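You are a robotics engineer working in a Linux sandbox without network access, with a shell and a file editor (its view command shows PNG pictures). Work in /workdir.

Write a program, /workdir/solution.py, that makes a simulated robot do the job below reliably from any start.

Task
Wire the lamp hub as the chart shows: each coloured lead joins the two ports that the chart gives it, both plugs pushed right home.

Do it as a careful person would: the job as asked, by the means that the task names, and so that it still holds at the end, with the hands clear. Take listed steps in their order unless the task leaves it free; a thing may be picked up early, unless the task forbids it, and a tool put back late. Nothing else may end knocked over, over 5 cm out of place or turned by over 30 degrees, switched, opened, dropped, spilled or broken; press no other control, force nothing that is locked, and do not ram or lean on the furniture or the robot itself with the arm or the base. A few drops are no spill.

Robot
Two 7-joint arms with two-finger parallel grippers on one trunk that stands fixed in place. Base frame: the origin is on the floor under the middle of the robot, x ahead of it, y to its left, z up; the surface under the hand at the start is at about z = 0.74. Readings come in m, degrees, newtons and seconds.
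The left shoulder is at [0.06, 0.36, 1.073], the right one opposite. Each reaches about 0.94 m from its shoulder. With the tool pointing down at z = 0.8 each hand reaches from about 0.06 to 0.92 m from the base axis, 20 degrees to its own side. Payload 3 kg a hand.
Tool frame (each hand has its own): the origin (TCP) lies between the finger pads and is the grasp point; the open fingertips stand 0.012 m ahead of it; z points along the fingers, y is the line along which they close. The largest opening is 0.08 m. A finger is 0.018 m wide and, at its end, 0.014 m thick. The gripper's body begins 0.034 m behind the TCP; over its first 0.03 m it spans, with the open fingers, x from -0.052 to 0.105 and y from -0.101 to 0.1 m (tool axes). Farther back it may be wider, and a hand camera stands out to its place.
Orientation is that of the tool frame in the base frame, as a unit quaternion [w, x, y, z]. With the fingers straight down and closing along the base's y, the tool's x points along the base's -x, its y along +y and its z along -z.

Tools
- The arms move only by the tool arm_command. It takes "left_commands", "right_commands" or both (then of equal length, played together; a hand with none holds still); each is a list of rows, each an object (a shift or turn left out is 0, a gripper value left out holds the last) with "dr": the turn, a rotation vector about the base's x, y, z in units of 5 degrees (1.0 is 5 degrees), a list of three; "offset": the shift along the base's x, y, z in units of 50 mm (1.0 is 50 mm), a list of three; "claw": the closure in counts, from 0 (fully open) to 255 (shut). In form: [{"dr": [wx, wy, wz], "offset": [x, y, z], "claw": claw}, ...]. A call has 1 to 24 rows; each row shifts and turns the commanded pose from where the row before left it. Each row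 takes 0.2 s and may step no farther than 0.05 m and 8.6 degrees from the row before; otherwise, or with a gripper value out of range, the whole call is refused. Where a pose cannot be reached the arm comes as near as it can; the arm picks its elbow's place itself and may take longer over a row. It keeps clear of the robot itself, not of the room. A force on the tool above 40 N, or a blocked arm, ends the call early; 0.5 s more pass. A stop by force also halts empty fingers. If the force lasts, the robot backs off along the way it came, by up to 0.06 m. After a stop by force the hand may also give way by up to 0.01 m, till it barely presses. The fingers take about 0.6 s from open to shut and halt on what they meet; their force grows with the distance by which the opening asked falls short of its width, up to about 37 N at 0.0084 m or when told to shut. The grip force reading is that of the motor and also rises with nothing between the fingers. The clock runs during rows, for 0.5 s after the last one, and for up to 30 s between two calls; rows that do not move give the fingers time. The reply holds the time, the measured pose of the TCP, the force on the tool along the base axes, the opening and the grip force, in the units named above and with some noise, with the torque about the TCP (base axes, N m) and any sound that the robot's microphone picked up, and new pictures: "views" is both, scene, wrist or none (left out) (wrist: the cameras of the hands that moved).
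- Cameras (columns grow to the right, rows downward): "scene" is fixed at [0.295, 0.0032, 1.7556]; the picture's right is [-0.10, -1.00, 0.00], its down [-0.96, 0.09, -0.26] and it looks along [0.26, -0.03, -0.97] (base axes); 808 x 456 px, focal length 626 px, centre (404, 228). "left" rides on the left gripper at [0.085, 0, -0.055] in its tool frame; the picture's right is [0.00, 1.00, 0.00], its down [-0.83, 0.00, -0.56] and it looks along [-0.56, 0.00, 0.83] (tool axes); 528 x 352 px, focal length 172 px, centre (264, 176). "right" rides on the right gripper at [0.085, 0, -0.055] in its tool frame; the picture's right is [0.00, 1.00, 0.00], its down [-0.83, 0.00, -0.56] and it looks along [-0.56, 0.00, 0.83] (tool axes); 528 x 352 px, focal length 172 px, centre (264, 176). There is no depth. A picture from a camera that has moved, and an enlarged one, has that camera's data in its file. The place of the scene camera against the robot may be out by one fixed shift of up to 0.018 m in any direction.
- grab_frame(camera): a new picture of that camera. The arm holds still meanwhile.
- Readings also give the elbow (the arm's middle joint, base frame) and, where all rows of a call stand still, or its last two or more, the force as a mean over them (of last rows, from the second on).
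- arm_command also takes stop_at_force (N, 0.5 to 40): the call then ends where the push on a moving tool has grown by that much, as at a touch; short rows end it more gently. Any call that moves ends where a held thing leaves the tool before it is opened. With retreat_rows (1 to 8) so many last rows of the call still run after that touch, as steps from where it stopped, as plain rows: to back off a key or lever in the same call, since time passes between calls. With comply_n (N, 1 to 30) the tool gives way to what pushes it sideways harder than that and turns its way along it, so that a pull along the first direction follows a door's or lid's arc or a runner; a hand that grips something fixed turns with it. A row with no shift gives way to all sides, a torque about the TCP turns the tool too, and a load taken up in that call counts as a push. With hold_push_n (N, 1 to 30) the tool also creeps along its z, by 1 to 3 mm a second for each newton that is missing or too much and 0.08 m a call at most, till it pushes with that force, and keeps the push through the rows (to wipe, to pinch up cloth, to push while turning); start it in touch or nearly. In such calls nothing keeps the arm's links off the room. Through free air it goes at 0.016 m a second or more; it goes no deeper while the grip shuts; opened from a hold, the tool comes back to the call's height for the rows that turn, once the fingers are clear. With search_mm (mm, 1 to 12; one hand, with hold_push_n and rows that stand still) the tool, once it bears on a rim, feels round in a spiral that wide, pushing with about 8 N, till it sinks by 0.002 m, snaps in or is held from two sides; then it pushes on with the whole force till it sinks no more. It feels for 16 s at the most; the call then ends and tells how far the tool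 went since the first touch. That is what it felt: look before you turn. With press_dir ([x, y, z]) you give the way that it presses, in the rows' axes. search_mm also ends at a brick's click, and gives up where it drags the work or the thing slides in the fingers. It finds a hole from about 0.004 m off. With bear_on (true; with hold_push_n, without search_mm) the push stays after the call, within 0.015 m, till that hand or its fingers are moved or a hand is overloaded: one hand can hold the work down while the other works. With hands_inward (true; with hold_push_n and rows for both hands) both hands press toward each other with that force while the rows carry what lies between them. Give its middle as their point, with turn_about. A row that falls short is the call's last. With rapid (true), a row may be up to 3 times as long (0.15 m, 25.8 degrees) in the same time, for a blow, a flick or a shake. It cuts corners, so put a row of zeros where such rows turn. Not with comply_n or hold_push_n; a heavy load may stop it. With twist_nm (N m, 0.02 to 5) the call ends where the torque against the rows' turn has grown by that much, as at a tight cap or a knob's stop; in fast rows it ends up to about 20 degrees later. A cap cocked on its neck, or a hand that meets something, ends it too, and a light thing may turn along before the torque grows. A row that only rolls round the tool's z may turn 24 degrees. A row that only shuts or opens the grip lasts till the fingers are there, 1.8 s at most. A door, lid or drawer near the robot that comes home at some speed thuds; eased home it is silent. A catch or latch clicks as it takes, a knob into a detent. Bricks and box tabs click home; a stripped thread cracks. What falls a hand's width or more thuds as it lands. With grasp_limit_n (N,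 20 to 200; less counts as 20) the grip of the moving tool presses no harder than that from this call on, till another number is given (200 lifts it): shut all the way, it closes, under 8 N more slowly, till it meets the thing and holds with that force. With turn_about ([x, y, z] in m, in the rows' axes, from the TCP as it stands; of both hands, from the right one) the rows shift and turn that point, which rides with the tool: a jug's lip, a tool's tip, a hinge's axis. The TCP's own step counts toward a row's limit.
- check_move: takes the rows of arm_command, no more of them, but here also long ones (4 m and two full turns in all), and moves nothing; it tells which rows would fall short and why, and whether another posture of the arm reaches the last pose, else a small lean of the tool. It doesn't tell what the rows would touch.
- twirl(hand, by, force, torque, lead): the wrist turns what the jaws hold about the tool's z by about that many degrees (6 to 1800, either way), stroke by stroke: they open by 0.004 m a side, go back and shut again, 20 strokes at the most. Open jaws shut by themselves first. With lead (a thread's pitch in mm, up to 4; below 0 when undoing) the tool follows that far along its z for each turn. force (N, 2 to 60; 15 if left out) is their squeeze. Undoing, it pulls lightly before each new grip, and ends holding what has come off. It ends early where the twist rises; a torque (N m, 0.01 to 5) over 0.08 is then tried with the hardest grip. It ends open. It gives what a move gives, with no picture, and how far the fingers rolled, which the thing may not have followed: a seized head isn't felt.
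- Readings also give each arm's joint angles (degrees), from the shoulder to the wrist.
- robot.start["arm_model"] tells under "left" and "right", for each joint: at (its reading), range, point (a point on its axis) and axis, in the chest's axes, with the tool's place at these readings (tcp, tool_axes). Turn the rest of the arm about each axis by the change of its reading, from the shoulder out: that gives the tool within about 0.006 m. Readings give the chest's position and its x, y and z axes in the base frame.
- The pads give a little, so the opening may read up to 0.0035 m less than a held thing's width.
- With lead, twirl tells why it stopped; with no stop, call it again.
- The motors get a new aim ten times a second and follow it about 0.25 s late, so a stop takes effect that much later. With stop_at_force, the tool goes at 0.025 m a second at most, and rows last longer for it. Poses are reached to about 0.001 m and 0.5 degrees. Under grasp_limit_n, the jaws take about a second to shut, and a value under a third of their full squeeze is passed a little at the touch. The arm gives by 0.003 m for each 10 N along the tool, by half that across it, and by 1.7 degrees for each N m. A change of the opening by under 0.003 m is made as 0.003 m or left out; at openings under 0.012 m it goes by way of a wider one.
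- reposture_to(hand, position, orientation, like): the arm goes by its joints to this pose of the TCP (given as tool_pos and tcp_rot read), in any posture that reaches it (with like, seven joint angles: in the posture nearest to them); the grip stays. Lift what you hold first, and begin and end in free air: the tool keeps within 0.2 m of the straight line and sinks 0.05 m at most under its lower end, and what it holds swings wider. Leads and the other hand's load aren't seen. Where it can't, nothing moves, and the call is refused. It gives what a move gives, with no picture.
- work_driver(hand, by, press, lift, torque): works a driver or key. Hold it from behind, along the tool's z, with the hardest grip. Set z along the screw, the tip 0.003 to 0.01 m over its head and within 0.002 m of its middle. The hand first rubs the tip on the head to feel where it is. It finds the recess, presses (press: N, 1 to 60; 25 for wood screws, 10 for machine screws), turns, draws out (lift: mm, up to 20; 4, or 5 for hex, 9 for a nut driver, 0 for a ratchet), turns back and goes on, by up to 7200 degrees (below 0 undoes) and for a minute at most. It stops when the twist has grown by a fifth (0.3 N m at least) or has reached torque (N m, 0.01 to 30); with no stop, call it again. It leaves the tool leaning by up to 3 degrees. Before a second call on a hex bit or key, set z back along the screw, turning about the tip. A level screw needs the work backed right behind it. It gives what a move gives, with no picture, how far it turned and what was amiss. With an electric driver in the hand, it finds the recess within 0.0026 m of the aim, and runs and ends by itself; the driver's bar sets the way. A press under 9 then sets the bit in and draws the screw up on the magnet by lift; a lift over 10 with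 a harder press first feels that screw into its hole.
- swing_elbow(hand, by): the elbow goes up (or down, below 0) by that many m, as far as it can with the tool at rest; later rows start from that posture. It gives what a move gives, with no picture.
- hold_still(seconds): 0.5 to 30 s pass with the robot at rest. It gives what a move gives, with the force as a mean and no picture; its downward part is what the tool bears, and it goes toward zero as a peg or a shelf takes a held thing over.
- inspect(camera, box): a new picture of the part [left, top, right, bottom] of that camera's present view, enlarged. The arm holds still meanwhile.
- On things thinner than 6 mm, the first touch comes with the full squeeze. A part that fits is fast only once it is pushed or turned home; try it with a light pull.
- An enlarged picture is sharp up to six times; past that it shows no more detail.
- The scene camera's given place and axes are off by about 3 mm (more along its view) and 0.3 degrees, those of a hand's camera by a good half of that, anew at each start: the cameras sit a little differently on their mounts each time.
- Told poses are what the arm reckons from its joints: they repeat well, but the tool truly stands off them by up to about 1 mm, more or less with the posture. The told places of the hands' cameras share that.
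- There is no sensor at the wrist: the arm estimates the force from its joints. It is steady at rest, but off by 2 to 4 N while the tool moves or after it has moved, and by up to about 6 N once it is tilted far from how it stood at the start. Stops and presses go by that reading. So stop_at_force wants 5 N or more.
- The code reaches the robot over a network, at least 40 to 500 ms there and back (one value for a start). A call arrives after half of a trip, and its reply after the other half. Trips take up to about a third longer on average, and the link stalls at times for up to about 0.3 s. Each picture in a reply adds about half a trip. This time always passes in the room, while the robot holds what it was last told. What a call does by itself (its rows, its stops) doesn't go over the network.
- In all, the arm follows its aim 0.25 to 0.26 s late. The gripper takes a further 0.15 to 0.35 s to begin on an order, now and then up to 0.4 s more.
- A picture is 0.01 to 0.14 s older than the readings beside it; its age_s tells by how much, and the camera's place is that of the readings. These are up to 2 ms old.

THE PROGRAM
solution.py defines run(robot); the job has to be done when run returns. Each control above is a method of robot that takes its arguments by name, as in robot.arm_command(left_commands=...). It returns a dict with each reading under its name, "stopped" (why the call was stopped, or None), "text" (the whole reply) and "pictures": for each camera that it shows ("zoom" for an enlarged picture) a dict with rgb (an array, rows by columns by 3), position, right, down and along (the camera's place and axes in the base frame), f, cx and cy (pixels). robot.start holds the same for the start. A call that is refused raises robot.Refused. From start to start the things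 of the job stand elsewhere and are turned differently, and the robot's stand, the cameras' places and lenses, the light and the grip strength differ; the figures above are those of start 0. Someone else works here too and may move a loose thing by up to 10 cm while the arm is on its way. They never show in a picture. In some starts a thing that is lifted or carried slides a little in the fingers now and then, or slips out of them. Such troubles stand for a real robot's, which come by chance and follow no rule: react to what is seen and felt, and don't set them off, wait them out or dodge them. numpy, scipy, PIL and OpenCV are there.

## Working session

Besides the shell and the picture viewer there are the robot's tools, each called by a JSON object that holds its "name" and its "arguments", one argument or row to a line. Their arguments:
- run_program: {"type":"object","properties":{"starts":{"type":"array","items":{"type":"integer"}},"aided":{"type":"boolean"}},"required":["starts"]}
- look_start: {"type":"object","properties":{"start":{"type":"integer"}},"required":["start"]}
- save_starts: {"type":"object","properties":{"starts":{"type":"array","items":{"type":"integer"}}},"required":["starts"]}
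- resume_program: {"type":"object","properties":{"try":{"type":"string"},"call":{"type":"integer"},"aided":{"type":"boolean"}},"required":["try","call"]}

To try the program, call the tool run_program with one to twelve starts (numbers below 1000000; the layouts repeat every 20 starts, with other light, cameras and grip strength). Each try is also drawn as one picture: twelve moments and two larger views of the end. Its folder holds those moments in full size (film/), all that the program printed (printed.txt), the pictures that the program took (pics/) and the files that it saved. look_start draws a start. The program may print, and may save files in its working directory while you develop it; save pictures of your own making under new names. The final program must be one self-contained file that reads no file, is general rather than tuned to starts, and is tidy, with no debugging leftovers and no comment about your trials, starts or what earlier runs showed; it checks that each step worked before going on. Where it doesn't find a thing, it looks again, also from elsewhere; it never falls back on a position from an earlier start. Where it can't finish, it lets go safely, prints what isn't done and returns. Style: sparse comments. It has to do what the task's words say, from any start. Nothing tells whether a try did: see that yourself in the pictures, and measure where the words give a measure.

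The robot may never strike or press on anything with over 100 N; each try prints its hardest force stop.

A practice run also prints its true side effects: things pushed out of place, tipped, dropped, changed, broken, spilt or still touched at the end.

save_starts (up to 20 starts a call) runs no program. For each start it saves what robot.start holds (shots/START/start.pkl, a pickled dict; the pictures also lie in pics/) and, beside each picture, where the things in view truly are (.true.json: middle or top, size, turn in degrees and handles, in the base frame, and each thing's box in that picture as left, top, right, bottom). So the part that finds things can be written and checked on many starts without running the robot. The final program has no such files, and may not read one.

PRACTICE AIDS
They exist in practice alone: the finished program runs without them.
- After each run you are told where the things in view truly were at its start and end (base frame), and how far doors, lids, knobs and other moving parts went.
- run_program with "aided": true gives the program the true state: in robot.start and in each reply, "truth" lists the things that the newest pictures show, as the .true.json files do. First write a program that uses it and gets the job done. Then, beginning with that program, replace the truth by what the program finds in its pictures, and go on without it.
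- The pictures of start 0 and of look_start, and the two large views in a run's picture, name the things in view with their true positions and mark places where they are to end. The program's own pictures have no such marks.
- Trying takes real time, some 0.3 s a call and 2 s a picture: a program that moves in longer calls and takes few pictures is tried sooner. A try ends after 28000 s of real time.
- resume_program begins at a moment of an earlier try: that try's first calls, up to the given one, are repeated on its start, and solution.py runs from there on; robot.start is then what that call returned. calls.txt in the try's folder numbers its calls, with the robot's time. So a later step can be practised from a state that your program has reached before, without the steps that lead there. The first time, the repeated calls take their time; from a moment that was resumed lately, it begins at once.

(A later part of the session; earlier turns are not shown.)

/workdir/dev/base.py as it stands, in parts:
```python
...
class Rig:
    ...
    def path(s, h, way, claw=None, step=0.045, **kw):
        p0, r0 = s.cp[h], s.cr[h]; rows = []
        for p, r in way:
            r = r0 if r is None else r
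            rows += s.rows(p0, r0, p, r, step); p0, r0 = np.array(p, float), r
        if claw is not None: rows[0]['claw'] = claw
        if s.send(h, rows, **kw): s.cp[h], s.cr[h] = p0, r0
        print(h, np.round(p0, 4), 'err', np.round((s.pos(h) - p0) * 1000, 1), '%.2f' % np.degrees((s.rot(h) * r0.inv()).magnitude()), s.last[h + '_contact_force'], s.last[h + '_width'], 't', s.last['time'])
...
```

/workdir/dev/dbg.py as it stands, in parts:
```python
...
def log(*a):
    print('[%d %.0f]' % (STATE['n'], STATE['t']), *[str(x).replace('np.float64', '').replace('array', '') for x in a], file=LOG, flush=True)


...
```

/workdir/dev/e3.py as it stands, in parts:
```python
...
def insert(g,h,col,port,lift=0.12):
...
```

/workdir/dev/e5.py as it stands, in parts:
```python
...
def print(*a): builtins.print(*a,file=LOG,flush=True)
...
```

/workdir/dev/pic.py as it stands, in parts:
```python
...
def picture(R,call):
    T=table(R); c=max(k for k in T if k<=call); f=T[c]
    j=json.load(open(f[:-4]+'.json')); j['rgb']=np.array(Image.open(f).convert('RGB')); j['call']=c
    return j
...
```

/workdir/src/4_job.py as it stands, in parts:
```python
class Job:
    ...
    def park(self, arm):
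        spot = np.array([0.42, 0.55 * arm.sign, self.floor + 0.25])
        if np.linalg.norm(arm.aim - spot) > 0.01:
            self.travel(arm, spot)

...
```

```bash
cd /workdir; sed -n 271,520p src/4_job.py; cat dev/dbg.py; cat dev/sum.py dev/pic.py dev/ed.py
```

```text
        pose, share = max(fits, key=lambda fit: fit[1] - np.abs(fit[0] - expected) @ [20, 20, 20, 0.005, 0.005])
        change = pose[:3] - expected[:3]
        slid = abs(change @ unit(np.cross(expected[:3] - view.eye, self.hub.left))) > 0.0012 or abs(pose[4] - expected[4]) > 2
        log('in hand', (pose - expected) * [1e3, 1e3, 1e3, 1, 1], 'share %.2f' % share, 'SLID' * bool(slid), 'w', arm.width)  #D
        keep('held', view=view.picture, expected=expected, position=arm.position, rotation=arm.rotation.as_quat(), grey=arm.grey, colour=load.colour, middle=load.middle)  #D
        if share > 0.8 and slid:
            load.middle, load.axis = arm.to_tool(pose[:3]), arm.rotation.inv().apply(heading(pose[3], pose[4]))
        if share > 0.6:
            arm.seen_middle = load.middle[1] = arm.to_tool(pose[:3])[1]

    # Plugging in

    def hold_hub(self, helper, port):
        """Press down on a box with the free hand, so that the hub does not slide away from the plug."""
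        costs = holding_costs(self.hub, helper, port)
        if helper.bearing or np.isinf(costs.min()):
            return
        top = self.hub.point(self.hub.places[costs.argmin()], -0.022, self.floor + BOX_HEIGHT + TIP)
        self.travel(helper, top + 0.035 * UP, hand_turn(self.hub.yaw, 20), opening=0.0)
        helper.bearing = True
        helper.go(top + 0.008 * UP)
        if helper.go(top - 0.012 * UP, step=0.002, stop_at_force=7):
            raise Setback('the hub was not felt')
        helper.send([{}] * 4, hold_push_n=25, press_dir=[0, 0, -1], bear_on=True)
        log('holding at', self.hub.places[costs.argmin()], helper.position, helper.force)  #D

    def release_hub(self):
        for arm in self.arms:
            if arm.bearing:
                arm.bearing = False
                arm.go(arm.aim + 0.05 * UP)
                arm.rest()

    def gap(self, arm, load, port):
        return (arm.ports[port] - arm.to_base(load.middle + BARREL / 2 * load.axis)) @ self.hub.into

    def push_home(self, arm, load, port):
        """Push on in small steps, yielding to side loads, until the plug snaps in or goes no farther."""
        into = self.hub.into
        trace = []  #D
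        for _ in range(20):
            if 'snap' in arm.sounds or -arm.force @ into > 31 or self.gap(arm, load, port) < -0.005:
                break
            aside = np.clip(0.00018 * (arm.force - arm.force @ into * into), -0.0007, 0.0007)
            if not arm.go(arm.aim + 0.0012 * into + aside):
                break
            trace.append('%.1f/%.0f,%.0f,%.0f' % (1e3 * self.gap(arm, load, port), -arm.force @ into, arm.force[1], arm.force[2]))  #D
        log('push', arm.side, port, *trace, arm.sounds, 'w', arm.width)  #D
        if 'snap' in arm.sounds:
            self.snapped.add(port)
        arm.go(arm.aim + ((arm.position - arm.aim) @ into - 0.0003) * into)
        self.let_go(arm)

    def plug_in(self, arm, load, port):
        into = self.hub.into
        ready = arm.ports[port] - (BARREL / 2 + PIN + 0.01) * into
        position, turn = load.hand_pose(ready, self.hub.yaw)
        self.carry(arm, load, position + 0.025 * UP - 0.01 * into, turn)
        self.hold_hub(self.other(arm), port)
        for attempt in range(3):
            arm.reach(position, turn=turn, stop_at_force=12)
            self.check_load(arm, load)
            position, turn = load.hand_pose(ready, self.hub.yaw)
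            arm.reach(position, turn=turn, stop_at_force=12)
            mouth = arm.aim + arm.ports[port] - arm.to_base(load.middle + (BARREL / 2 + PIN) * load.axis)
            arm.sounds = ''
            arm.go(mouth - 0.005 * into, mouth + (PIN - 0.003) * into, step=0.003, stop_at_force=8)
            log('entered gap %.1f force' % (1e3 * self.gap(arm, load, port)), arm.force, arm.sounds)  #D
            if attempt and self.gap(arm, load, port) > PIN - 0.004:
                arm.send([{}] * 6, hold_push_n=10, search_mm=4, press_dir=into.tolist())
                arm.rest()
                log('searched gap %.1f force' % (1e3 * self.gap(arm, load, port)), arm.force, arm.sounds)  #D
            if self.gap(arm, load, port) < PIN - 0.004:
                return self.push_home(arm, load, port)
            arm.go(arm.aim - 0.008 * into)
        raise Setback(f'the {load.colour} plug did not find its port')

    def seat_gap(self, arm, port):
        """How far the plug in this port stands proud, or None if no plug of the right colour is in it."""
        hub, colour = self.hub, self.takes[port]
        self.travel(arm, arm.within_reach(hub.point(hub.places[port], -0.035, self.floor + 0.1)))
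        view = arm.look(arm.ports[port] + grid([-0.06, 0.02], [-0.03, 0.03], [0.0])).classify(arm.grey, 0.13)
        view.shows = lambda points: colour != 'white' or hub.d(points) > 0.012
        poses = np.array([np.r_[arm.ports[port] - (BARREL / 2 + gap) * hub.into + aside * hub.left, hub.yaw, 0.0]
                          for gap in np.arange(-0.007, PIN, 0.0005) for aside in (-0.001, 0.0, 0.001)])
        scores = agreement([view], colour, poses, 0.001) + agreement([view], colour, poses, 0.0005)
        pose, share = fit_plug([view], colour, poses[scores.argmax()], [0.003, 0.001, 0.0002, 2, 1])
        gap = (arm.ports[port] - pose[:3]) @ hub.into - BARREL / 2
        log('seated', arm.side, port, colour, 'gap %.2f' % (1e3 * gap), 'aside %.2f' % (1e3 * (pose[:3] - arm.ports[port]) @ hub.left), 'score %.2f share %.2f' % (scores.max(), share), 'snapped' * (port in self.snapped))  #D
        return gap if scores.max() > 0.5 and share > 0.4 else None

    def push_again(self, arm, port, gap):
        """Take a fresh grip on a plug that stands proud and push it home."""
        hub, turn = self.hub, hand_turn(self.hub.yaw)
        middle = arm.ports[port] - (BARREL / 2 + gap) * hub.into
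        position = middle - 0.003 * hub.into + (TIP - 0.006 + arm.floor - arm.seen_floor) * UP
        position -= turn.apply([0.0, arm.seen_middle or 0.0, 0.0])
        self.hold_hub(self.other(arm), port)
        self.travel(arm, position + 0.05 * UP, turn, opening=0.02)
        arm.reach(position + (arm.aim - arm.position) * [1, 1, 0], step=0.01, stop_at_force=9)
        load = Load(self.takes[port], arm.to_tool(middle), turn.inv().apply(hub.into), 'firm')
        arm.grip(0.0)
        arm.sounds = ''
        self.push_home(arm, load, port)

    def check_port(self, arm, port):
        """See whether the plug is in its port, and push it again until it has snapped home."""
        for attempt in range(3):
            gap = self.seat_gap(arm, port)
            if gap is None and port not in self.snapped:
                return self.filled.discard(port)
            self.filled.add(port)
            if port in self.snapped or attempt == 2:
                break
            self.push_again(arm, port, gap)
        if port in self.snapped and gap is not None and gap < -0.0015:
            self.follow_hub(-gap * self.hub.into)

    def follow_hub(self, shift):
        log('hub shifted', shift)  #D
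        self.hub = Hub(self.hub.ports + shift)
        for arm in self.arms:
            arm.ports = arm.ports + shift

    def recover(self):
        """Put down whatever a hand holds and lift it clear."""
        self.release_hub()
        for arm in self.arms:
            if 0.001 < arm.width < 0.016 and arm.reply[arm.side + '_finger_force'] > 5 and self.room:
                arm.go(arm.aim - max(0.09 - self.hub.d(arm.aim), 0) * self.hub.into, stop_at_force=10)
                spot = self.room.best(lambda points: excess(np.linalg.norm((points - arm.aim)[..., :2], axis=-1), 0.04))
                arm.go(np.r_[spot[:2], max(arm.aim[2], self.floor + 0.06)], turn=hand_turn(self.hub.yaw), stop_at_force=10)
                arm.go(np.r_[arm.aim[:2], arm.floor + TIP + 0.004], step=0.01, stop_at_force=7)
                self.let_go(arm)
            elif arm.aim[2] < self.floor + 0.09:
                self.let_go(arm)

    # The job

    def advance(self, colour):
        """Make one move toward wiring this lead."""
        hub, ports = self.hub, self.open_ports(colour)
        views = self.overview(self.setbacks[colour])
        log_plugs(self, views)  #D
        plugs = self.loose_plugs(views, colour)
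        if len(plugs) < len(ports):
            raise Setback(f'a {colour} plug was not found')
        ends = [pose[:3] for pose in plugs] + [hub.ports[port] for port in self.filled if self.takes[port] == colour]
        self.room = Room(hub, views, self.floor, COLOURS.index(colour))
        moves = rank_moves(hub, self.arms, ends, ports, self.room)
        if not moves:
            raise Setback(f'the {colour} lead is out of reach')
        cost, end, arm, target = min(moves, key=lambda m: m[0] + 0.7 * self.setbacks[colour, m[1], m[2].side])
        log('MOVE', colour, (round(hub.u(ends[end]) * 1e3), round(hub.d(ends[end]) * 1e3), round(plugs[end][3])), arm.side, 'port %d' % target if np.isscalar(target) else (round(hub.u(target) * 1e3), round(hub.d(target) * 1e3)), 'cost %.1f' % cost)  #D

        self.setbacks[colour, end, arm.side] += 1
        self.take_turn(arm)
        load = self.pick(arm, colour, plugs[end])
        if load.kind == 'cord':
            self.drag_clear(arm, load)
        elif np.isscalar(target) and load.kind == 'firm':
            self.plug_in(arm, load, target)
            self.check_port(arm, target)
            self.release_hub()
            if target not in self.filled:
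                raise Setback(f'the {colour} plug did not stay in its port')
        else:
            if np.isscalar(target):
                target = self.room.best(lambda points: excess(np.linalg.norm(points - arm.aim, axis=-1), 0.1)
                                        + np.minimum(arm.strain(points), 50))
            apart = hub.u(target) - hub.u(ends[1 - end])
            self.lay_down(arm, load, target, hub.yaw + np.clip(110 * (apart - np.clip(apart, -0.05, 0.05)), -30, 30))
        self.setbacks[colour, end, arm.side] -= 1

    def wire(self, colour):
        for _ in range(14):
            if not self.open_ports(colour):
                return
            try:
                self.advance(colour)
            except Setback as setback:
                log('SETBACK', setback)  #D
                self.setbacks[colour] += 1
                self.recover()

    def check_all(self):
        """Look at every port. A plug is home if it stands no prouder than its neighbours that snapped in."""
        owners = [self.arms[int(place < 0)] for place in self.hub.places]
        gaps = {}
        for port, arm in enumerate(owners):
            self.take_turn(arm)
            gap = self.seat_gap(arm, port)
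            if gap is not None:
                gaps[port] = gap
        self.filled = set(gaps)
        self.snapped &= self.filled
        level = {port: np.median([gaps[other] for other in sorted(self.snapped, key=lambda k: abs(k - port))[:5]] or [0])
                 for port in gaps}
        self.home = {port for port in gaps if gaps[port] < level[port] + 0.002}
        log('home', sorted(self.home), 'proud', sorted(self.filled - self.home))  #D
        for port in sorted(self.filled - self.home):
            self.snapped.discard(port)
            try:
                self.take_turn(owners[port])
                self.check_port(owners[port], port)
            except Setback as setback:
                log('SETBACK', setback)  #D
            self.recover()

    def work(self):
        self.find_ports()
        self.find_wiring()
        views = self.overview()
        self.room = Room(self.hub, views, self.floor)
        for arm in self.arms:
            self.feel_floor(arm)
        self.floor = np.mean([arm.floor for arm in self.arms])
        order = wiring_order(self.hub, self.takes, {colour: self.loose_plugs(views, colour) for colour in COLOURS})
        log('order', order)  #D
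        for _ in range(4):
            for colour in order:
                self.wire(colour)
            self.check_all()
            if len(self.home) == len(self.takes):
                break


def run(robot):
    robot = Spy(robot)  #D
    job = Job(robot)
    try:
        job.work()
    except (Setback, robot.Refused) as trouble:
        print(trouble)
        log('TROUBLE', trouble)  #D
        job.recover()
    for arm in job.arms:
        job.park(arm)
    undone = {colour for port, colour in enumerate(job.takes or COLOURS) if port not in job.home}
    print('Not wired: ' + ', '.join(sorted(undone)) if undone else 'All leads are wired as the chart shows.')
    log('END', undone)  #D


import pickle, traceback
np.set_printoptions(precision=4, suppress=True, linewidth=200)
LOG = open('log.txt', 'w')
STATE = {'n': 0, 't': 0.0}
TIME_CAP = 2200


class TimeUp(Exception):
    pass


def log(*a):
    print('[%d %.0f]' % (STATE['n'], STATE['t']), *[str(x).replace('np.float64', '').replace('array', '') for x in a], file=LOG, flush=True)


def keep(tag, **data):
    pickle.dump(data, open('k%04d_%s.pkl' % (STATE['n'], tag), 'wb'))


def log_plugs(job, views):
    keep('state', ports=[a.ports for a in job.arms], hub=job.hub.ports, floor=job.floor, filled=job.filled, grey=[a.grey for a in job.arms],
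         arms=[(a.floor, a.seen_floor, a.seen_middle) for a in job.arms], takes=job.takes, snapped=job.snapped)


def log_move(arm, options):
    extra = [l[:200] for l in arm.reply['text'].split('\n') if l and not l.startswith(('left_', 'right_', 'time', 'chest', 'left joints', 'right joints', 'stops so far')) and 'joints allow' not in l]
    log('   >', arm.side, options or '', 'at', arm.position, 'F', arm.force, 'w', arm.width, 'STOP' if arm.reply['stopped'] else '', extra or '')


class Spy:
    def __init__(self, robot):
        self._r, self.start, self.Refused = robot, robot.start, robot.Refused

    def __getattr__(self, name):
        def call(**kw):
            if STATE['t'] > TIME_CAP:
                raise TimeUp()
            reply = getattr(self._r, name)(**kw)
            STATE['n'] += 1
            STATE['t'] = reply.get('time', STATE['t'])
            return reply
        return call


_run = run


def run(robot):
    try:
        _run(robot)
    except TimeUp:
        log('TIME UP')
    except Exception:
        log('CRASH', traceback.format_exc())
        raise
# compact story of a run: python dev/sum.py RUN [from_call [to_call]]
import sys,re,glob
for R in sorted(glob.glob('/workdir/runs/'+sys.argv[1])):
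    lo=int(sys.argv[2]) if len(sys.argv)>2 else 0; hi=int(sys.argv[3]) if len(sys.argv)>3 else 1e9
    print('=====',R[14:],end=''); snapd=False
    for l in open(R+'/log.txt'):
        m=re.match(r'\[(\d+) (\d+)\] (.*)',l)
        if not m: print(l,end=''); continue
        n,t,x=int(m[1]),m[2],m[3]
        if not lo<=n<=hi: continue
        if 'passed its limit' in x: print(' !%sN@%d'%(re.search(r'limit at (\d+)',x)[1],n),end='')
        if x.startswith('   >'):
            h=re.findall(r'heard: ([^\'"]*)',x)
            if h and h!=['snap']: print(' <%s@%d>'%(h[0],n),end='')
            continue
        if x.startswith('MOVE'): print('\n%d'%n,re.sub(r' cost.*','',x[5:]).replace(', ',',').replace('left','L').replace('right','R').replace('port ','P'),end='')
        elif x.startswith('grasp'):
            k=re.search(r"kind='(\w+)'\) cost ([\d.]+)",x)
            if not k: print(' nograsp',end='')
            elif float(k[2])>3: print(' %s/%.0f'%(k[1],float(k[2])),end='')
        elif x.startswith('gripped'):
            k=re.search(r"kind='(\w+)'",x)[1]
            if k!='firm': print(' got-%s'%k,end='')
        elif x.startswith('in hand'):
            if 'SLID' in x or float(re.search(r'share ([\d.]+)',x)[1])<0.8: print(' {%s %s}'%(' '.join('%.0f'%float(v) for v in re.search(r'\[(.*?)\]',x)[1].split()),re.search(r'share ([\d.]+)',x)[1]),end='')
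        elif x.startswith('entered'):
            g=float(x.split()[2])
            if g>9.9: print(' miss',end='')
        elif x.startswith('searched'): print(' search',end='')
        elif x.startswith('push'):
            f=[int(v) for v in re.findall(r'/(-?\d+),',x)]
            print(' %dN%s'%(max(f or [0]),'' if 'snap' in x else '-NOSNAP'),end='')
        elif x.startswith('seated'):
            w=x.split(); print(' g%s:%.1f%s'%(w[2],float(w[5]),'' if float(w[9])>1 else '(s%s)'%w[9]),end='')
        elif x.startswith('SETBACK'): print(' **%s@%d'%(x[8:],n),end='')
        elif x.startswith(('home','END','TIME','CRASH','TROUBLE','NOTE')): print('\n%d %ss'%(n,t),x,end='')
    print()
import sys,glob,json,os,numpy as np
from PIL import Image, ImageDraw
def table(R):
    calls=[int(l.split()[0]) for l in open(R+'/calls.txt') if l.split()[-1]=='inspect']
    fs=sorted(glob.glob(R+'/pics/*_zoom.png'),key=lambda f:int(os.path.basename(f).split('_')[0]))
    return dict(zip(calls,fs))
def picture(R,call):
    T=table(R); c=max(k for k in T if k<=call); f=T[c]
    j=json.load(open(f[:-4]+'.json')); j['rgb']=np.array(Image.open(f).convert('RGB')); j['call']=c
    return j
if __name__=='__main__':
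    R='/workdir/runs/'+sys.argv[1]; cols=int(sys.argv[2]); ims=[]
    for a in sys.argv[3:]:
        if ':' in a: r,a=a.split(':'); R='/workdir/runs/'+r
        p=picture(R,int(a)); im=Image.fromarray(p['rgb']); ImageDraw.Draw(im).text((4,4),str(p['call']),fill=(255,255,0)); ims.append(im)
    w,h=528,352; M=Image.new('RGB',(w*cols,h*((len(ims)+cols-1)//cols)))
    for k,i in enumerate(ims): M.paste(i,((k%cols)*w,(k//cols)*h))
    M.save('/workdir/v/a.png')
def sub(p, old, new):
    p='/workdir/src/'+{'V':'1_vision.py','A':'2_arms.py','P':'3_plan.py','J':'4_job.py'}[p]
    s=open(p).read(); assert s.count(old)==1, (p, old, s.count(old)); open(p,'w').write(s.replace(old,new))
def between(p, start, end, new):
    p='/workdir/src/'+{'V':'1_vision.py','A':'2_arms.py','P':'3_plan.py','J':'4_job.py'}[p]
    s=open(p).read(); assert s.count(start)==1,(start,s.count(start)); a=s.index(start); b=s.index(end,a+1) if end else len(s); open(p,'w').write(s[:a]+new+s[b:])
```

```bash
cd /workdir; ls runs | tail -12; python dev/sum.py '010_start112' 600 1000; sed -n '/^\[74[0-9] /,/^\[78[0-9] /p' runs/010_start112/log.txt | cut -c1-260
```

```text
009_start101
009_start102
009_start103
010_start104
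010_start105
010_start106
010_start107
010_start109
010_start111
010_start112
010_start113
011_start11
===== 010_start112
613 blue (1,124,-67) R P10 barrel/18 got-barrel
637 blue (-2,123,-53) R P10 {1 0 -0 0 2 1.00} 14N g10:-1.0
677 purple (-358,66,1) R (-123,192) **a purple plug was not found@701
705 purple (-292,70,-12) R (129,118) cord/36 got-cord
725 purple (-296,134,-2) R (127,118)
749 purple (-91,162,-46) L P5 firm/11 **the purple lead is caught@765
774 purple (138,115,9) L P5 **the left hand was stopped: stopped in row 1 (left hand): the force on the tool changed by as much as was asked; the commanded pose now lies on the row's line, as far along as the tool got@796
806 purple (-47,155,-50) L P5 **the left hand was stopped: stopped in row 1 (left hand): the force on the tool changed by as much as was asked; the commanded pose now lies on the row's line, as far along as the tool got@828
838 purple (76,184,-15) L P5 firm/14 **the left hand was stopped: stopped in row 1 (left hand): the force on the tool changed by as much as was asked; the commanded pose now lies on the row's line, as far along as the tool got@860
870 purple (59,188,161) L P5 **no loose purple plug was seen from close by@877
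881 purple (127,329,-140) L P5 **no loose purple plug was seen from close by@888
892 purple (30,142,-31) L P5 cord/29 got-cord
912 purple (52,196,-45) L P5 cord/30 got-cord
932 purple (78,209,-56) L P5 cord/30 got-cord
952 purple (125,174,-50) L P5 cord/29 got-cord g0:3.5(s0.27) g1:-2.5(s0.33) g2:2.0(s0.32) g3:-7.0(s0.00) g4:-7.0(s0.00) g5:-7.0(s0.00) g6:-7.0(s0.00) g7:-7.0(s0.00) g8:-7.0(s0.00) g9:-7.0(s0.00) g10:9.0(s0.40) g11:10.5(s0.40) g12:-7.0(s0.23) g13:3.5(s0.72)
997 1623s home [] proud []
[740 1191]    > right {'stop_at_force': 12} at [ 0.573  -0.3268  0.8504] F [ 0.8  1.1 -2.6] w 0.0096  
[741 1209]    > right {'stop_at_force': 12} at [0.6292 0.1028 0.8505] F [ 0.5  0.2 -1.3] w 0.0096  
[742 1212]    > right {'stop_at_force': 12} at [0.6292 0.1028 0.8054] F [0.2 0.5 0. ] w 0.0096  
[743 1216]    > right {'stop_at_force': 7} at [0.6112 0.0956 0.7654] F [ 0.   1.1 -0.4] w 0.0096  
[744 1217]    > right  at [0.6112 0.0955 0.7653] F [-0.1  1.2 -0.1] w 0.0198  
[745 1218]    > right  at [0.6113 0.0951 0.8444] F [ 0.3  0.9 -0.3] w 0.0198  
[746 1221]    > right  at [ 0.6566 -0.1984  0.9703] F [ 1.7  3.1 -1.3] w 0.0198  
[747 1225]    > left  at [0.648  0.1418 0.9713] F [ 1.9 -0.6  0.5] w 0.0  
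[749 1225] loose purple [((0.98), 137, 116, 9), ((0.97), 134, 116, 19), ((0.94), -91, 162, -46), ((0.88), -89, 159, -44), ((0.71), 108, 219, -165)]
[749 1225] MOVE purple (-91, 162, -46) left port 5 cost 3.4
[750 1229]    > right  at [ 0.4209 -0.5492  0.9993] F [ 1.5  1.9 -0.5] w 0.0198  
[751 1231]    > left  at [ 0.5669 -0.0507  0.851 ] F [ 0.9  1.2 -0.1] w 0.0  
[753 1232]    > left  at [ 0.5684 -0.1508  0.8512] F [1.2 0.9 0.6] w 0.0  
[755 1234]    > left  at [ 0.622  -0.1009  0.8512] F [ 2.3 -1.6 -1.7] w 0.0  
[756 1234] study purple rough [  0.5724  -0.1218   0.7559 -45.6      0.    ] fit [  0.5733  -0.1222   0.7551 -47.6141   0.1729]
[756 1234] grasp Grasp(position=([ 0.574 , -0.1229,  0.7638]), yaw=(-69.61407088090263), pitch=(0.0), opening=(0.029136354234486243), kind='firm') cost 11.3 cord 14 d 0.161
[757 1238]    > left  at [ 0.5733 -0.1229  0.8455] F [ 0.3 -0.6  2. ] w 0.0  
[758 1240]    > left {'stop_at_force': 10} at [ 0.5736 -0.123   0.8144] F [0.7 0.1 2.7] w 0.0  
[759 1240] last look [ 0.1661 -1.6617 -0.0074 -0.9068 -0.0034] share 0.63
[760 1243]    > left {'stop_at_force': 9} at [ 0.5727 -0.125   0.7782] F [0.5 0.  1.3] w 0.0  
[761 1244]    > left  at [ 0.5728 -0.125   0.7781] F [ 0.5 -0.2  1.1] w 0.0291  
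[762 1246]    > left {'stop_at_force': 10} at [ 0.5734 -0.125   0.7661] F [-0.7 -0.5  4.2] w 0.0288  
[763 1247]    > left  at [ 0.5752 -0.1238  0.7659] F [3.4 0.6 3.8] w 0.0112  
[763 1247] gripped 0.0112 Load(colour='purple', middle=([0.001 , 0.0004, 0.011 ]), axis=([-0.9329,  0.3603, -0.0009]), kind='firm') z 0.0021
[764 1252]    > left {'stop_at_force': 12} at [ 0.5624 -0.0964  0.8508] F [ 7.5  2.3 -2.4] w 0.0112  
[765 1254]    > left {'stop_at_force': 12} at [ 0.5815 -0.0708  0.8512] F [ 4.6 -5.7 -1.7] w 0.0115 STOP ["stopped in row 4 (left hand): the force on the tool changed by as much as was asked; the commanded pose now lies on the row's line, as far along as the t
[765 1254] SETBACK the purple lead is caught
[766 1255]    > left {'stop_at_force': 10} at [ 0.5815 -0.0707  0.8511] F [ 4.8 -5.5 -1.9] w 0.0112  
[767 1256]    > left {'stop_at_force': 10} at [ 0.5828 -0.0734  0.8519] F [ 4.8 -7.  -2.6] w 0.0112 STOP ["stopped in row 4 (left hand): the force on the tool changed by as much as was asked; the commanded pose now lies on the row's line, as far along as the t
[768 1260]    > left {'stop_at_force': 7} at [ 0.5824 -0.0695  0.7789] F [ 1.9 -1.6  3.1] w 0.0109 STOP ["stopped in row 9 (left hand): the force on the tool changed by as much as was asked; the commanded pose now lies on the row's line, as far along as the to
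[769 1261]    > left  at [ 0.5827 -0.0699  0.7789] F [ 2.5 -2.4  2. ] w 0.0198  
[770 1263]    > left  at [ 0.5817 -0.0725  0.8449] F [ 3.7 -6.8 -2.7] w 0.0195  
[771 1266]    > left  at [0.584  0.2395 0.95  ] F [-0.9 -0.2  0.4] w 0.0198  
[772 1268]    > right  at [ 0.598  -0.3002  0.9496] F [ 0.9  1.5 -1.4] w 0.0198  
[774 1268] loose purple [((0.98), -47, 154, -41), ((0.97), 138, 115, 9), ((0.56), 37, 280, 162), ((0.54), -499, 25, 109), ((0.53), 133, 137, -160)]
[774 1268] MOVE purple (138, 115, 9) left port 5 cost 3.8
[775 1272]    > right  at [ 0.4208 -0.5486  0.9994] F [ 1.8  0.6 -1.8] w 0.0198  
[776 1274]    > left  at [0.5984 0.1538 0.85  ] F [-0.3 -0.2  1.6] w 0.0  
[778 1275]    > left  at [0.6015 0.0543 0.8503] F [0.3 1.5 0.4] w 0.0  
[780 1277]    > left  at [0.6542 0.1044 0.8504] F [-1.7  0.9  0.7] w 0.0  
```

```bash
cd /workdir; python dev/pic.py 010_start112 3 748 749 752 754 756 759 773 774 723
```

```text
(no output)
```

View /workdir/v/a.png

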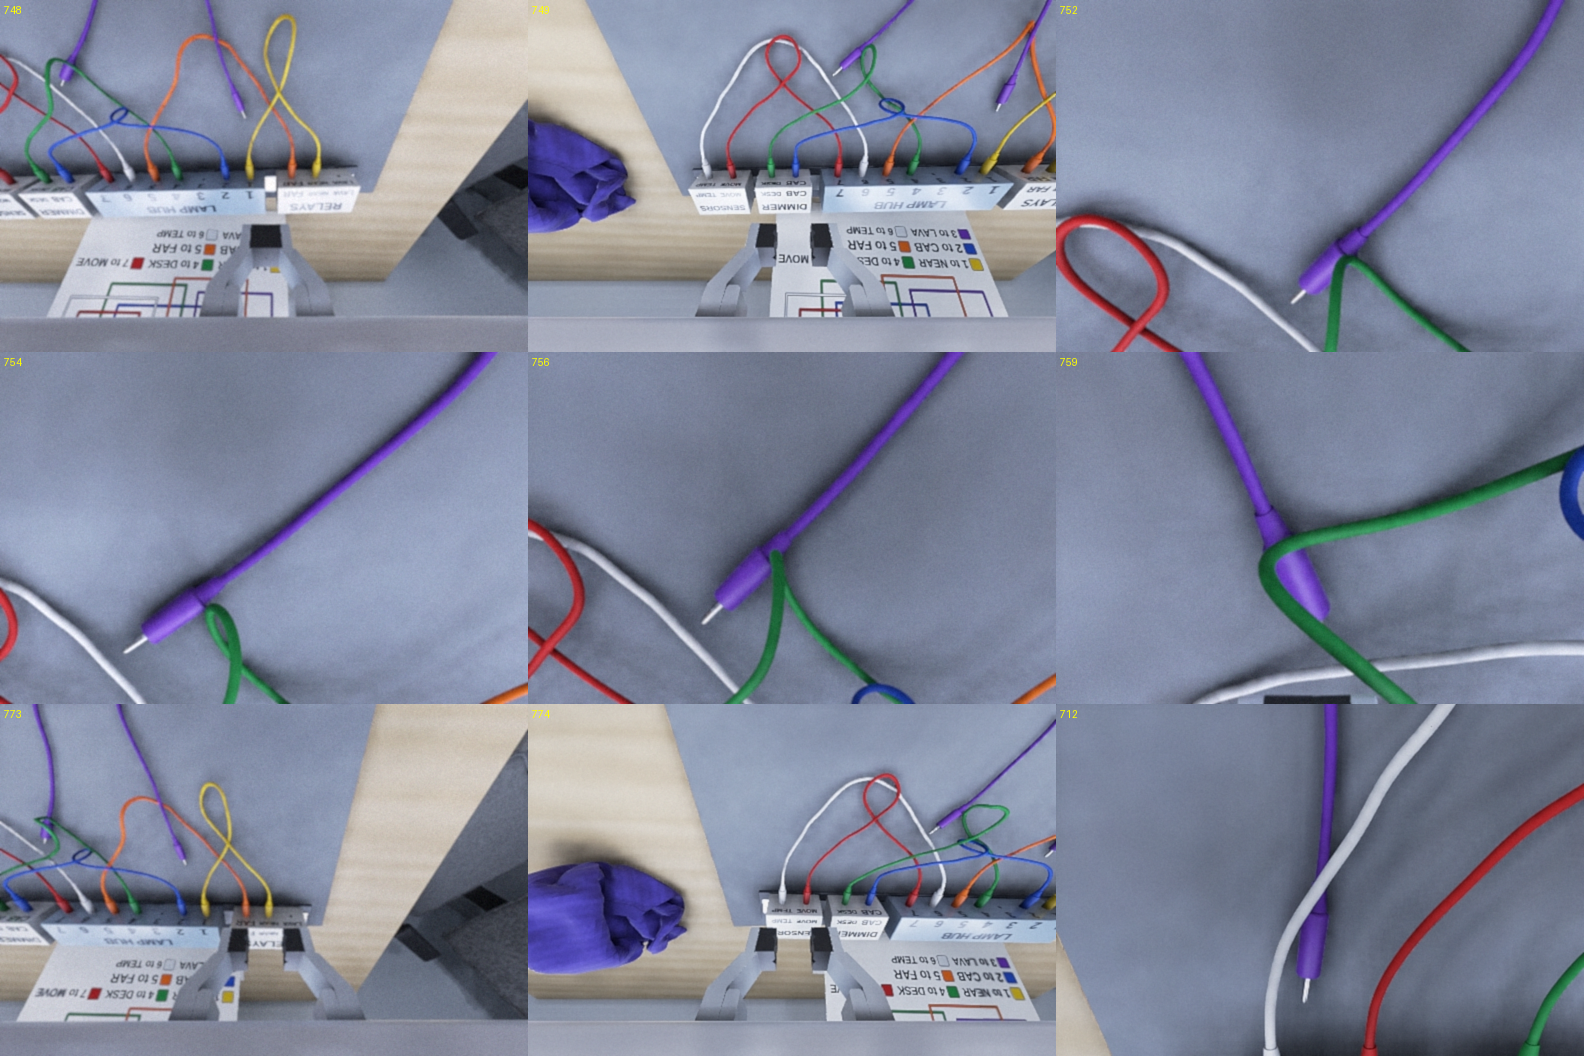

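```bash
cd /workdir
cat > dev/t11.py <<'E'
import re,glob,numpy as np,sys
W=[];F=[];L=[];P=[]
for R in sorted(glob.glob('/workdir/runs/'+sys.argv[1])):
    ls=open(R+'/log.txt').read().splitlines()
    for i,l in enumerate(ls):
        if '] gripped' in l:
            w=float(l.split()[3]); k=re.search(r"kind='(\w+)'",l)[1]
            fs=[]
            for m in ls[i+1:i+4]:
                g=re.search(r"F \[(.*?)\]",m)
                if g and ("'stop_at_force': 12" in m or k=='cord'): fs.append(np.array(g[1].split(),float))
            f0=np.array(re.search(r"F \[(.*?)\]",ls[i-1])[1].split(),float)
            W.append((k,w,R[-3:],l.split()[0],[round(float(np.hypot(*f[:2])),1) for f in fs],[round(float(f[2]),1) for f in fs]))
        if '] study' in l and 'None' not in l:
            p=np.array(re.findall(r'\[([^\[\]]*)\]',l)[2].split(),float)
            d=re.search(r' d ([\d.]+)',ls[i+1])
            if d and float(d[1])>0.09: P.append((float(d[1]),round(p[4]),round(p[3]),round(p[2]*1e3-750,1),R[-3:]))
print('firm/barrel widths',sorted(round(w[1]*1e4) for w in W if w[0]!='cord'))
print('cord',sorted(round(w[1]*1e4) for w in W if w[0]=='cord'))
print('Fh pct',np.percentile([max(w[4]) for w in W if w[4]],[50,75,90,95,99]))
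for w in W:
    if w[4] and (max(w[4])>3.8 or min(w[5])<-4.5) or w[1]>0.0102: print(w)
print(*sorted(P))
E
python dev/t11.py '010_*'; grep -n "seated.* white" runs/010_start1*/log.txt | cut -c10-120 | awk '{print $1,$2,$5,$8,$12,$14}' | column -c 200
```

```text
firm/barrel widths [93, 93, 93, 93, 93, 93, 93, 93, 93, 93, 93, 93, 93, 93, 93, 94, 94, 95, 95, 95, 95, 95, 95, 95, 95, 95, 95, 95, 95, 95, 95, 95, 95, 95, 95, 95, 95, 95, 95, 95, 95, 95, 95, 95, 95, 95, 95, 96, 96, 96, 96, 96, 96, 96, 96, 96, 96, 96, 96, 96, 96, 96, 96, 96, 96, 96, 96, 96, 96, 96, 96, 96, 96, 96, 96, 96, 96, 96, 96, 96, 96, 96, 96, 96, 96, 96, 96, 96, 96, 96, 96, 96, 96, 96, 96, 96, 96, 96, 96, 96, 96, 96, 96, 97, 97, 97, 97, 97, 97, 97, 97, 97, 97, 97, 97, 97, 97, 97, 97, 97, 97, 97, 97, 97, 97, 97, 97, 97, 97, 97, 97, 97, 97, 97, 97, 97, 97, 98, 98, 98, 98, 98, 98, 98, 98, 98, 99, 99, 99, 99, 99, 99, 99, 99, 99, 99, 99, 99, 99, 99, 99, 100, 100, 100, 100, 100, 100, 100, 100, 100, 100, 100, 100, 100, 100, 100, 100, 100, 100, 100, 100, 100, 100, 100, 101, 112]
cord [0, 19, 22, 22, 22, 22, 25, 25, 26, 26, 27, 27, 27, 27, 27, 27, 27, 28, 28, 28, 29, 30, 30, 31, 31, 34, 34, 34, 34, 35]
Fh pct [1.9   2.5   3.25  3.525 4.27 ]
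('firm', 0.0097, '104', '[106', [2.1, 1.3, 4.0], [-1.7, 0.5, -1.7])
('firm', 0.0097, '104', '[495', [2.6, 1.4, 4.3], [-2.4, -2.6, -0.9])
('firm', 0.0096, '105', '[62', [3.9, 2.2, 2.6], [-2.3, -1.1, 1.0])
('firm', 0.0112, '112', '[763', [7.8, 7.3], [-2.4, -1.7])
('firm', 0.0099, '112', '[1251', [1.5, 2.3, 4.5], [-0.4, 0.4, 7.8])
('firm', 0.0095, '113', '[317', [0.8, 2.6, 4.1], [-0.5, 3.0, 0.1])
(0.104, -48, -49, np.float64(20.4), '113') (0.107, -8, -37, np.float64(9.0), '111') (0.108, -39, -89, np.float64(17.2), '113') (0.108, 0, -37, np.float64(5.8), '112') (0.11, 0, -37, np.float64(5.7), '112') (0.111, 0, -34, np.float64(5.7), '112') (0.112, -1, -39, np.float64(6.1), '112') (0.113, -16, -54, np.float64(6.9), '106') (0.114, -3, 54, np.float64(5.5), '112') (0.115, -9, 3, np.float64(6.5), '112') (0.115, -1, -7, np.float64(6.7), '113') (0.116, -17, -61, np.float64(7.5), '107') (0.117, -17, -61, np.float64(11.6), '107') (0.117, -1, -5, np.float64(7.0), '104') (0.118, -1, -38, np.float64(3.5), '106') (0.118, -1, -5, np.float64(4.7), '113') (0.118, -1, -4, np.float64(4.0), '105') (0.118, 0, -4, np.float64(8.6), '109') (0.119, -1, -5, np.float64(7.9), '107') (0.119, 0, -4, np.float64(5.2), '112') (0.12, -20, -52, np.float64(10.7), '113') (0.121, -21, -53, np.float64(12.8), '109') (0.121, -20, -52, np.float64(11.6), '113') (0.121, -19, -52, np.float64(10.6), '113') (0.121, -19, -52, np.float64(11.0), '113') (0.121, -19, -46, np.float64(11.9), '109') (0.122, -2, -5, np.float64(5.0), '111') (0.122, 0, -6, np.float64(7.3), '111') (0.122, 0, -3, np.float64(3.4), '106') (0.123, -17, -56, np.float64(12.9), '104') (0.123, 0, -5, np.float64(4.2), '107') (0.124, -18, -58, np.float64(7.8), '107') (0.124, -16, -53, np.float64(7.4), '111') (0.124, -16, -42, np.float64(9.0), '112') (0.124, -6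, -100, np.float64(4.6), '107') (0.124, -2, -9, np.float64(4.5), '105') (0.125, -17, -58, np.float64(11.5), '107') (0.125, -17, -58, np.float64(11.5), '107') (0.125, -16, -58, np.float64(11.1), '107') (0.125, -16, -58, np.float64(11.2), '107') (0.126, -22, -35, np.float64(11.7), '113') (0.126, -21, -53, np.float64(10.6), '112') (0.127, -33, -117, np.float64(14.8), '111') (0.128, -29, -21, np.float64(15.2), '113') (0.129, -31, -16, np.float64(16.1), '113') (0.129, -30, -25, np.float64(15.5), '113') (0.13, -50, -34, np.float64(21.4), '113') (0.13, -43, -20, np.float64(20.6), '113') (0.13, 0, -4, np.float64(7.6), '109') (0.131, -14, -13, np.float64(7.4), '111') (0.131, -1, -87, np.float64(3.7), '106') (0.131, 0, -5, np.float64(7.7), '104') (0.132, -50, -93, np.float64(21.7), '113') (0.132, -31, -20, np.float64(16.0), '113') (0.132, -28, -29, np.float64(14.2), '113') (0.132, -9, -27, np.float64(5.6), '107') (0.134, -52, -85, np.float64(21.5), '113') (0.134, -27, -30, np.float64(14.3), '113') (0.134, 0, -2, np.float64(6.2), '112') (0.135, -17, -4, np.float64(8.0), '111') (0.135, -12, -27, np.float64(10.7), '107') (0.136, -39, -27, np.float64(17.8), '113') (0.136, -35, -38, np.float64(17.3), '113') (0.136, -29, -38, np.float64(15.2), '113') (0.136, -13, -6, np.float64(7.1), '111') (0.137, -21, -7, np.float64(10.5), '113') (0.137, 0, -22, np.float64(4.5), '111') (0.138, -36, -32, np.float64(17.8), '113') (0.138, -32, -39, np.float64(16.4), '113') (0.138, -13, -8, np.float64(7.0), '111') (0.138, -4, -32, np.float64(5.2), '111') (0.139, -38, 5, np.float64(18.3), '113') (0.14, -11, -10, np.float64(7.2), '111') (0.142, -17, -39, np.float64(7.6), '107') (0.142, -3, -33, np.float64(5.9), '112') (0.148, -1, -38, np.float64(4.9), '113') (0.15, -33, -50, np.float64(15.0), '111') (0.153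, 1, -61, np.float64(4.4), '111') (0.153, 2, -48, np.float64(4.5), '112') (0.154, -11, -93, np.float64(6.8), '111') (0.157, -6, -30, np.float64(6.1), '111') (0.157, 0, -69, np.float64(5.8), '113') (0.157, 1, -53, np.float64(6.7), '104') (0.16, -1, -51, np.float64(8.8), '109') (0.161, 0, -48, np.float64(5.1), '112') (0.165, -15, 40, np.float64(6.5), '111') (0.166, -1, -44, np.float64(5.2), '111') (0.175, -31, -74, np.float64(14.6), '113') (0.175, -2, -54, np.float64(5.9), '112') (0.176, -2, -74, np.float64(4.1), '107') (0.179, 0, -49, np.float64(4.6), '111') (0.183, -2, -64, np.float64(3.9), '107') (0.184, -1, -50, np.float64(4.3), '111') (0.184, 0, -13, np.float64(4.9), '112') (0.185, -1, -150, np.float64(5.3), '105') (0.185, -1, -49, np.float64(5.3), '111') (0.186, -1, -42, np.float64(5.1), '111') (0.186, -1, -38, np.float64(4.9), '111') (0.187, 0, -36, np.float64(4.4), '111') (0.188, -1, -37, np.float64(4.7), '111') (0.19, 8, -65, np.float64(6.6), '111') (0.197, -4, -48, np.float64(5.6), '112') (0.198, 0, -33, np.float64(4.9), '113') (0.2, 0, -59, np.float64(3.6), '107') (0.209, -4, -60, np.float64(5.5), '112') (0.209, -1, -58, np.float64(3.6), '107') (0.213, -27, 92, np.float64(12.2), '111') (0.217, 1, -49, np.float64(4.7), '111') (0.227, -1, -32, np.float64(4.9), '113') (0.233, 0, 126, np.float64(4.2), '105')bash: column: command not found
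```

```bash
cd /workdir; grep "seated.* white" runs/010_start1*/log.txt | sed 's/runs.010_start//; s/.log.txt:/ /' | awk '{printf "%s %s p%s g%s s%s sh%s | ", $1,$2,$6,$9,$13,$15}'; echo; grep "seated" runs/010_start1{04,05,06,07,09,11,13}/log.txt | grep -v white | awk '{print $12}' | sort -n | head -8 | tr '\n' ' '
```

```text
104 [178 p13 g-1.59 s2.00 sh1.00 | 104 [226 p8 g0.73 s1.75 sh1.00 | 104 [781 p8 g-0.09 s1.89 sh1.00 | 104 [791 p13 g-0.18 s1.83 sh0.94 | 105 [184 p8 g-2.58 s1.81 sh1.00 | 105 [224 p13 g1.49 s1.94 sh1.00 | 105 [830 p8 g-1.35 s2.00 sh1.00 | 105 [840 p13 g0.26 s1.81 sh1.00 | 106 [169 p13 g-0.46 s1.94 sh1.00 | 106 [213 p8 g-1.73 s2.00 sh1.00 | 106 [767 p8 g-2.41 s2.00 sh1.00 | 106 [777 p13 g-1.69 s1.62 sh1.00 | 107 [176 p13 g-0.39 s1.88 sh1.00 | 107 [217 p8 g-1.04 s1.56 sh0.94 | 107 [1010 p8 g1.40 s1.94 sh0.94 | 107 [1020 p13 g1.97 s1.67 sh1.00 | 109 [184 p13 g-1.66 s1.19 sh0.56 | 109 [224 p8 g0.30 s1.81 sh0.88 | 109 [801 p8 g-1.20 s0.71 sh0.00 | 109 [811 p13 g-2.22 s1.38 sh0.62 | 109 [943 p8 g-1.14 s0.62 sh0.25 | 109 [953 p13 g-1.46 s0.88 sh0.50 | 109 [1079 p8 g-1.39 s0.38 sh0.25 | 109 [1089 p13 g-2.39 s1.25 sh0.44 | 109 [1172 p8 g-1.06 s1.14 sh0.31 | 109 [1182 p13 g-2.04 s0.81 sh0.50 | 111 [171 p13 g-1.12 s2.00 sh1.00 | 111 [214 p8 g-2.36 s2.00 sh1.00 | 111 [1031 p8 g0.24 s2.00 sh1.00 | 111 [1041 p13 g1.27 s1.61 sh0.89 | 112 [200 p13 g-0.64 s1.81 sh1.00 | 112 [242 p8 g-2.19 s1.81 sh0.94 | 112 [987 p8 g-7.00 s0.00 sh0.00 | 112 [997 p13 g3.55 s0.72 sh0.17 | 113 [166 p8 g-0.81 s1.33 sh0.83 | 113 [209 p13 g-0.27 s2.00 sh1.00 | 113 [1034 p8 g-0.31 s1.94 sh1.00 | 113 [1044 p13 g0.44 s2.00 sh1.00 | 113 [1346 p8 g0.08 s1.62 sh1.00 | 113 [1356 p13 g0.42 s1.75 sh1.00 | 
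0.21 0.21 0.27 0.50 1.10 1.13 1.27 1.27 
```

```bash
cd /workdir; python dev/pic.py 010_start109 3 184 801 1079 010_start104:781 010_start104:775 010_start109:797; cd v; python - <<'E'
from PIL import Image
import glob
a=Image.open('a.png')
import sys; sys.path.insert(0,'/workdir/dev')
from pic import *
import re
R='/workdir/runs/010_start109'
cs=[int(l.split()[0][1:]) for l in open(R+'/log.txt') if 'in hand' in l][:9:3]
M=Image.new('RGB',(1584,1056)); M.paste(a,(0,0))
for k,c in enumerate(cs): M.paste(Image.fromarray(picture(R,c)['rgb']),(k*528,704))
M.save('a.png')
E
```

```text
(no output)
```

View /workdir/v/a.png

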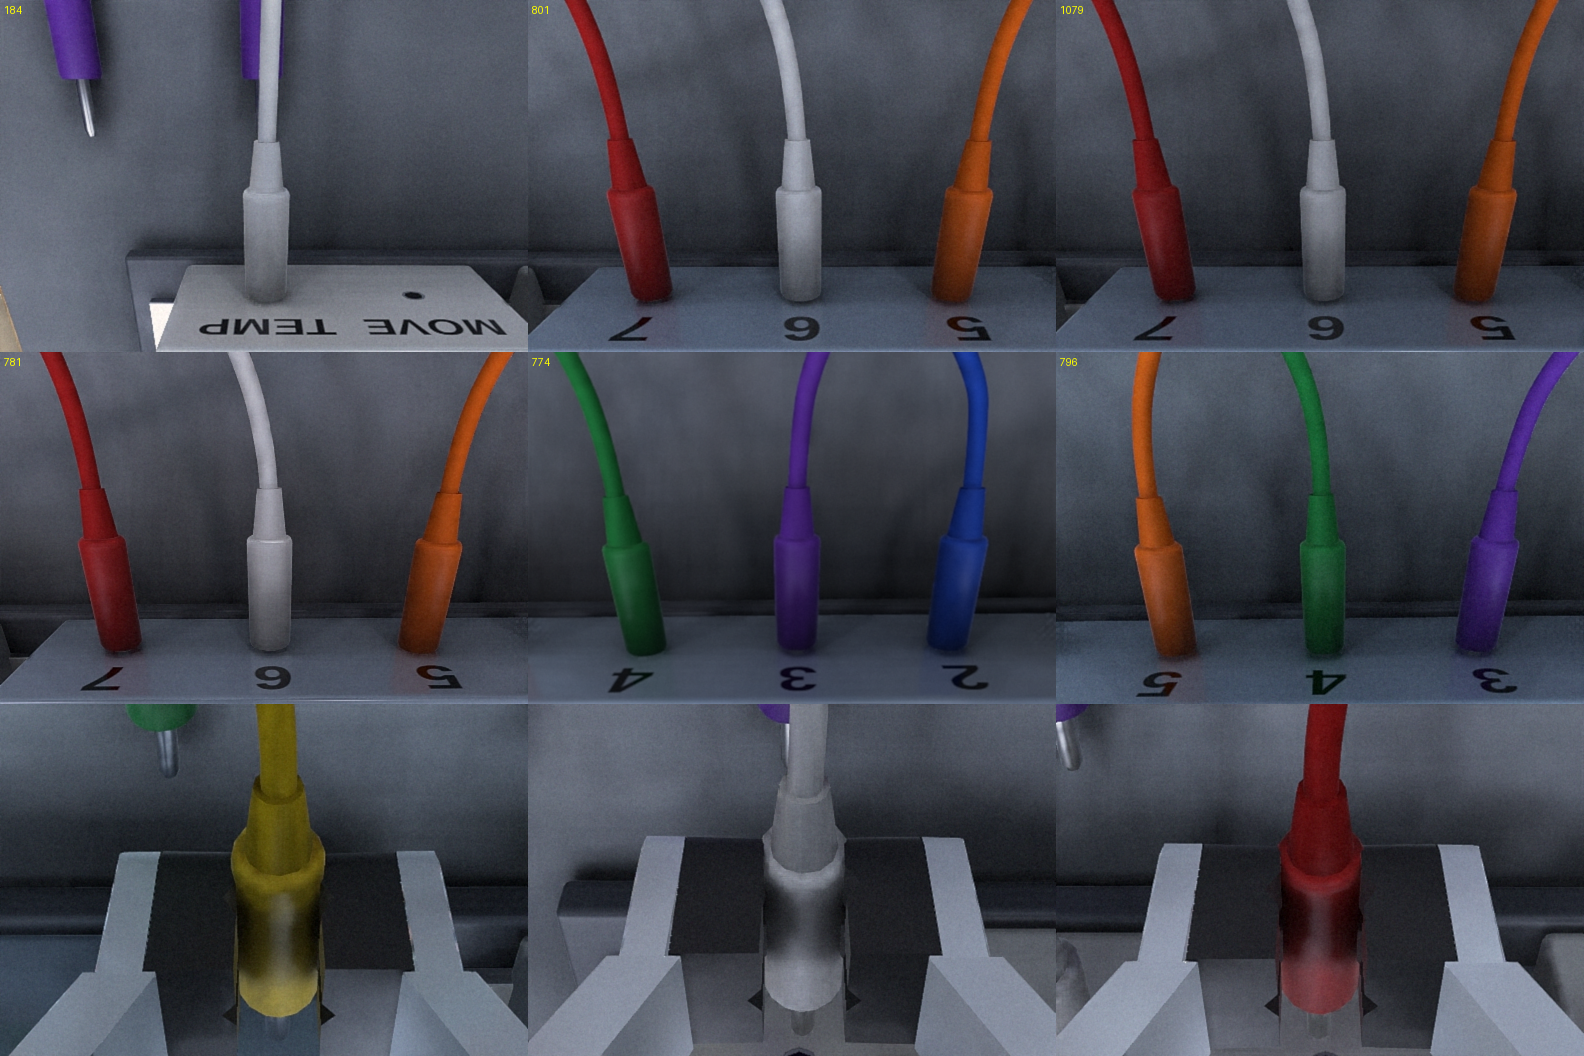

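```bash
cd /workdir; cat dev/x1.py | head -50; cut -c1-200 runs/011_start11/log.txt | grep -v '   >' | tail -22; ls runs/011_start11 runs/010_start104 | head -30
```

```text
def run(robot):
    job = Job(Spy(robot))
    R, L = job.arms[1], job.arms[0]
    def q(tag, arm=R):
        log('Q', tag, np.round(arm.reply[arm.side + '_joint angles']).astype(int).tolist(), 'elbow', np.round(arm.reply[arm.side + '_elbow'], 2))
    like = robot.start['right_joint angles']
    job.park(L)
    for rep in range(6):
        for tag, p, t in (('park', (0.42, -0.55, 1.0), hand_turn()), ('over', (0.5, -0.15, 1.0), hand_turn()), ('study', (0.6, 0.06, 0.85), hand_turn()),
                       ('grasp', (0.58, 0.02, 0.85), hand_turn(-60)), ('port', (0.68, -0.15, 0.85), hand_turn()), ('over', (0.5, -0.15, 1.0), hand_turn()),
                       ('park', (0.42, -0.55, 1.0), hand_turn()), ('hold', (0.74, -0.1, 0.87), hand_turn(0, 20)), ('over', (0.5, -0.15, 1.0), hand_turn())):
            R.go(np.array(p), turn=t)
            if tag in ('park', 'study') or rep == 0: q(tag)
    t0 = R.reply['time']
    R.reply = robot.reposture_to(hand='right', position=R.reply['right_tool_pos'], orientation=R.reply['right_tcp_rot'], like=like)
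    q('reposture %.1f' % (R.reply['time'] - t0)); log(R.reply['text'][:600]); R.rest()
    R.go(np.array([0.6, 0.06, 0.85])); q('study')
[47 140] Q park [28, -33, -55, 149, -32, 56, -3] elbow [-0.03 -0.48  1.36]
[49 147] Q study [55, 41, -20, 95, 18, 48, 28] elbow [ 0.24 -0.16  1.26]
[53 158] Q park [26, -32, -54, 149, -31, 56, -4] elbow [-0.02 -0.48  1.37]
[55 165] Q reposture 3.2 [26, -5, 0, 136, 0, 50, 25] elbow [ 0.11 -0.34  1.4 ]
[55 165] time: 167.9
left_tool_pos: [0.4197, 0.5496, 1.0005]
left_tcp_rot: [0.0, 0.0, 1.0, 0.0]
left_contact_force: [0.3, -0.1, 0.0]
left_ft_torque: [-0.02, -0.04, -0.12]
left_width: 0.0799
left_finger_force: 0.2
left_joint angles: [-11.7, -19.6, -16.3, 150.1, -7.2, 49.1, -22.3]
left_elbow: [0.0239, 0.3759, 1.397]
right_tool_pos: [0.496, -0.1496, 1.0]
right_tcp_rot: [-0.003, -0.001, 1.0, 0.001]
right_contact_force: [1.3, 2.1, -2.5]
right_ft_torque: [-0.31, -0.08, 0.09]
right_width: 0.0799
right_finger_force: 0.2
right_joint angles: [25.5, -5.4, 0.2, 136.2, 0.3, 49.5, 25.4]
right_elbow: [0.1072, -0.3369
[56 170] Q study [34, 40, 4, 94, -3, 46, 40] elbow [ 0.28 -0.21  1.26]
runs/010_start104:
calls.txt
film
film.png
k0048_state.pkl
k0071_held.pkl
k0092_state.pkl
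k0115_held.pkl
k0120_held.pkl
k0140_state.pkl
k0163_held.pkl
k0183_state.pkl
k0206_held.pkl
k0231_state.pkl
k0254_held.pkl
k0277_state.pkl
k0300_held.pkl
k0318_state.pkl
k0341_held.pkl
k0346_held.pkl
k0372_state.pkl
k0395_held.pkl
k0415_state.pkl
k0435_state.pkl
k0458_held.pkl
k0481_state.pkl
k0504_held.pkl
k0521_state.pkl
k0544_held.pkl
k0560_state.pkl
```

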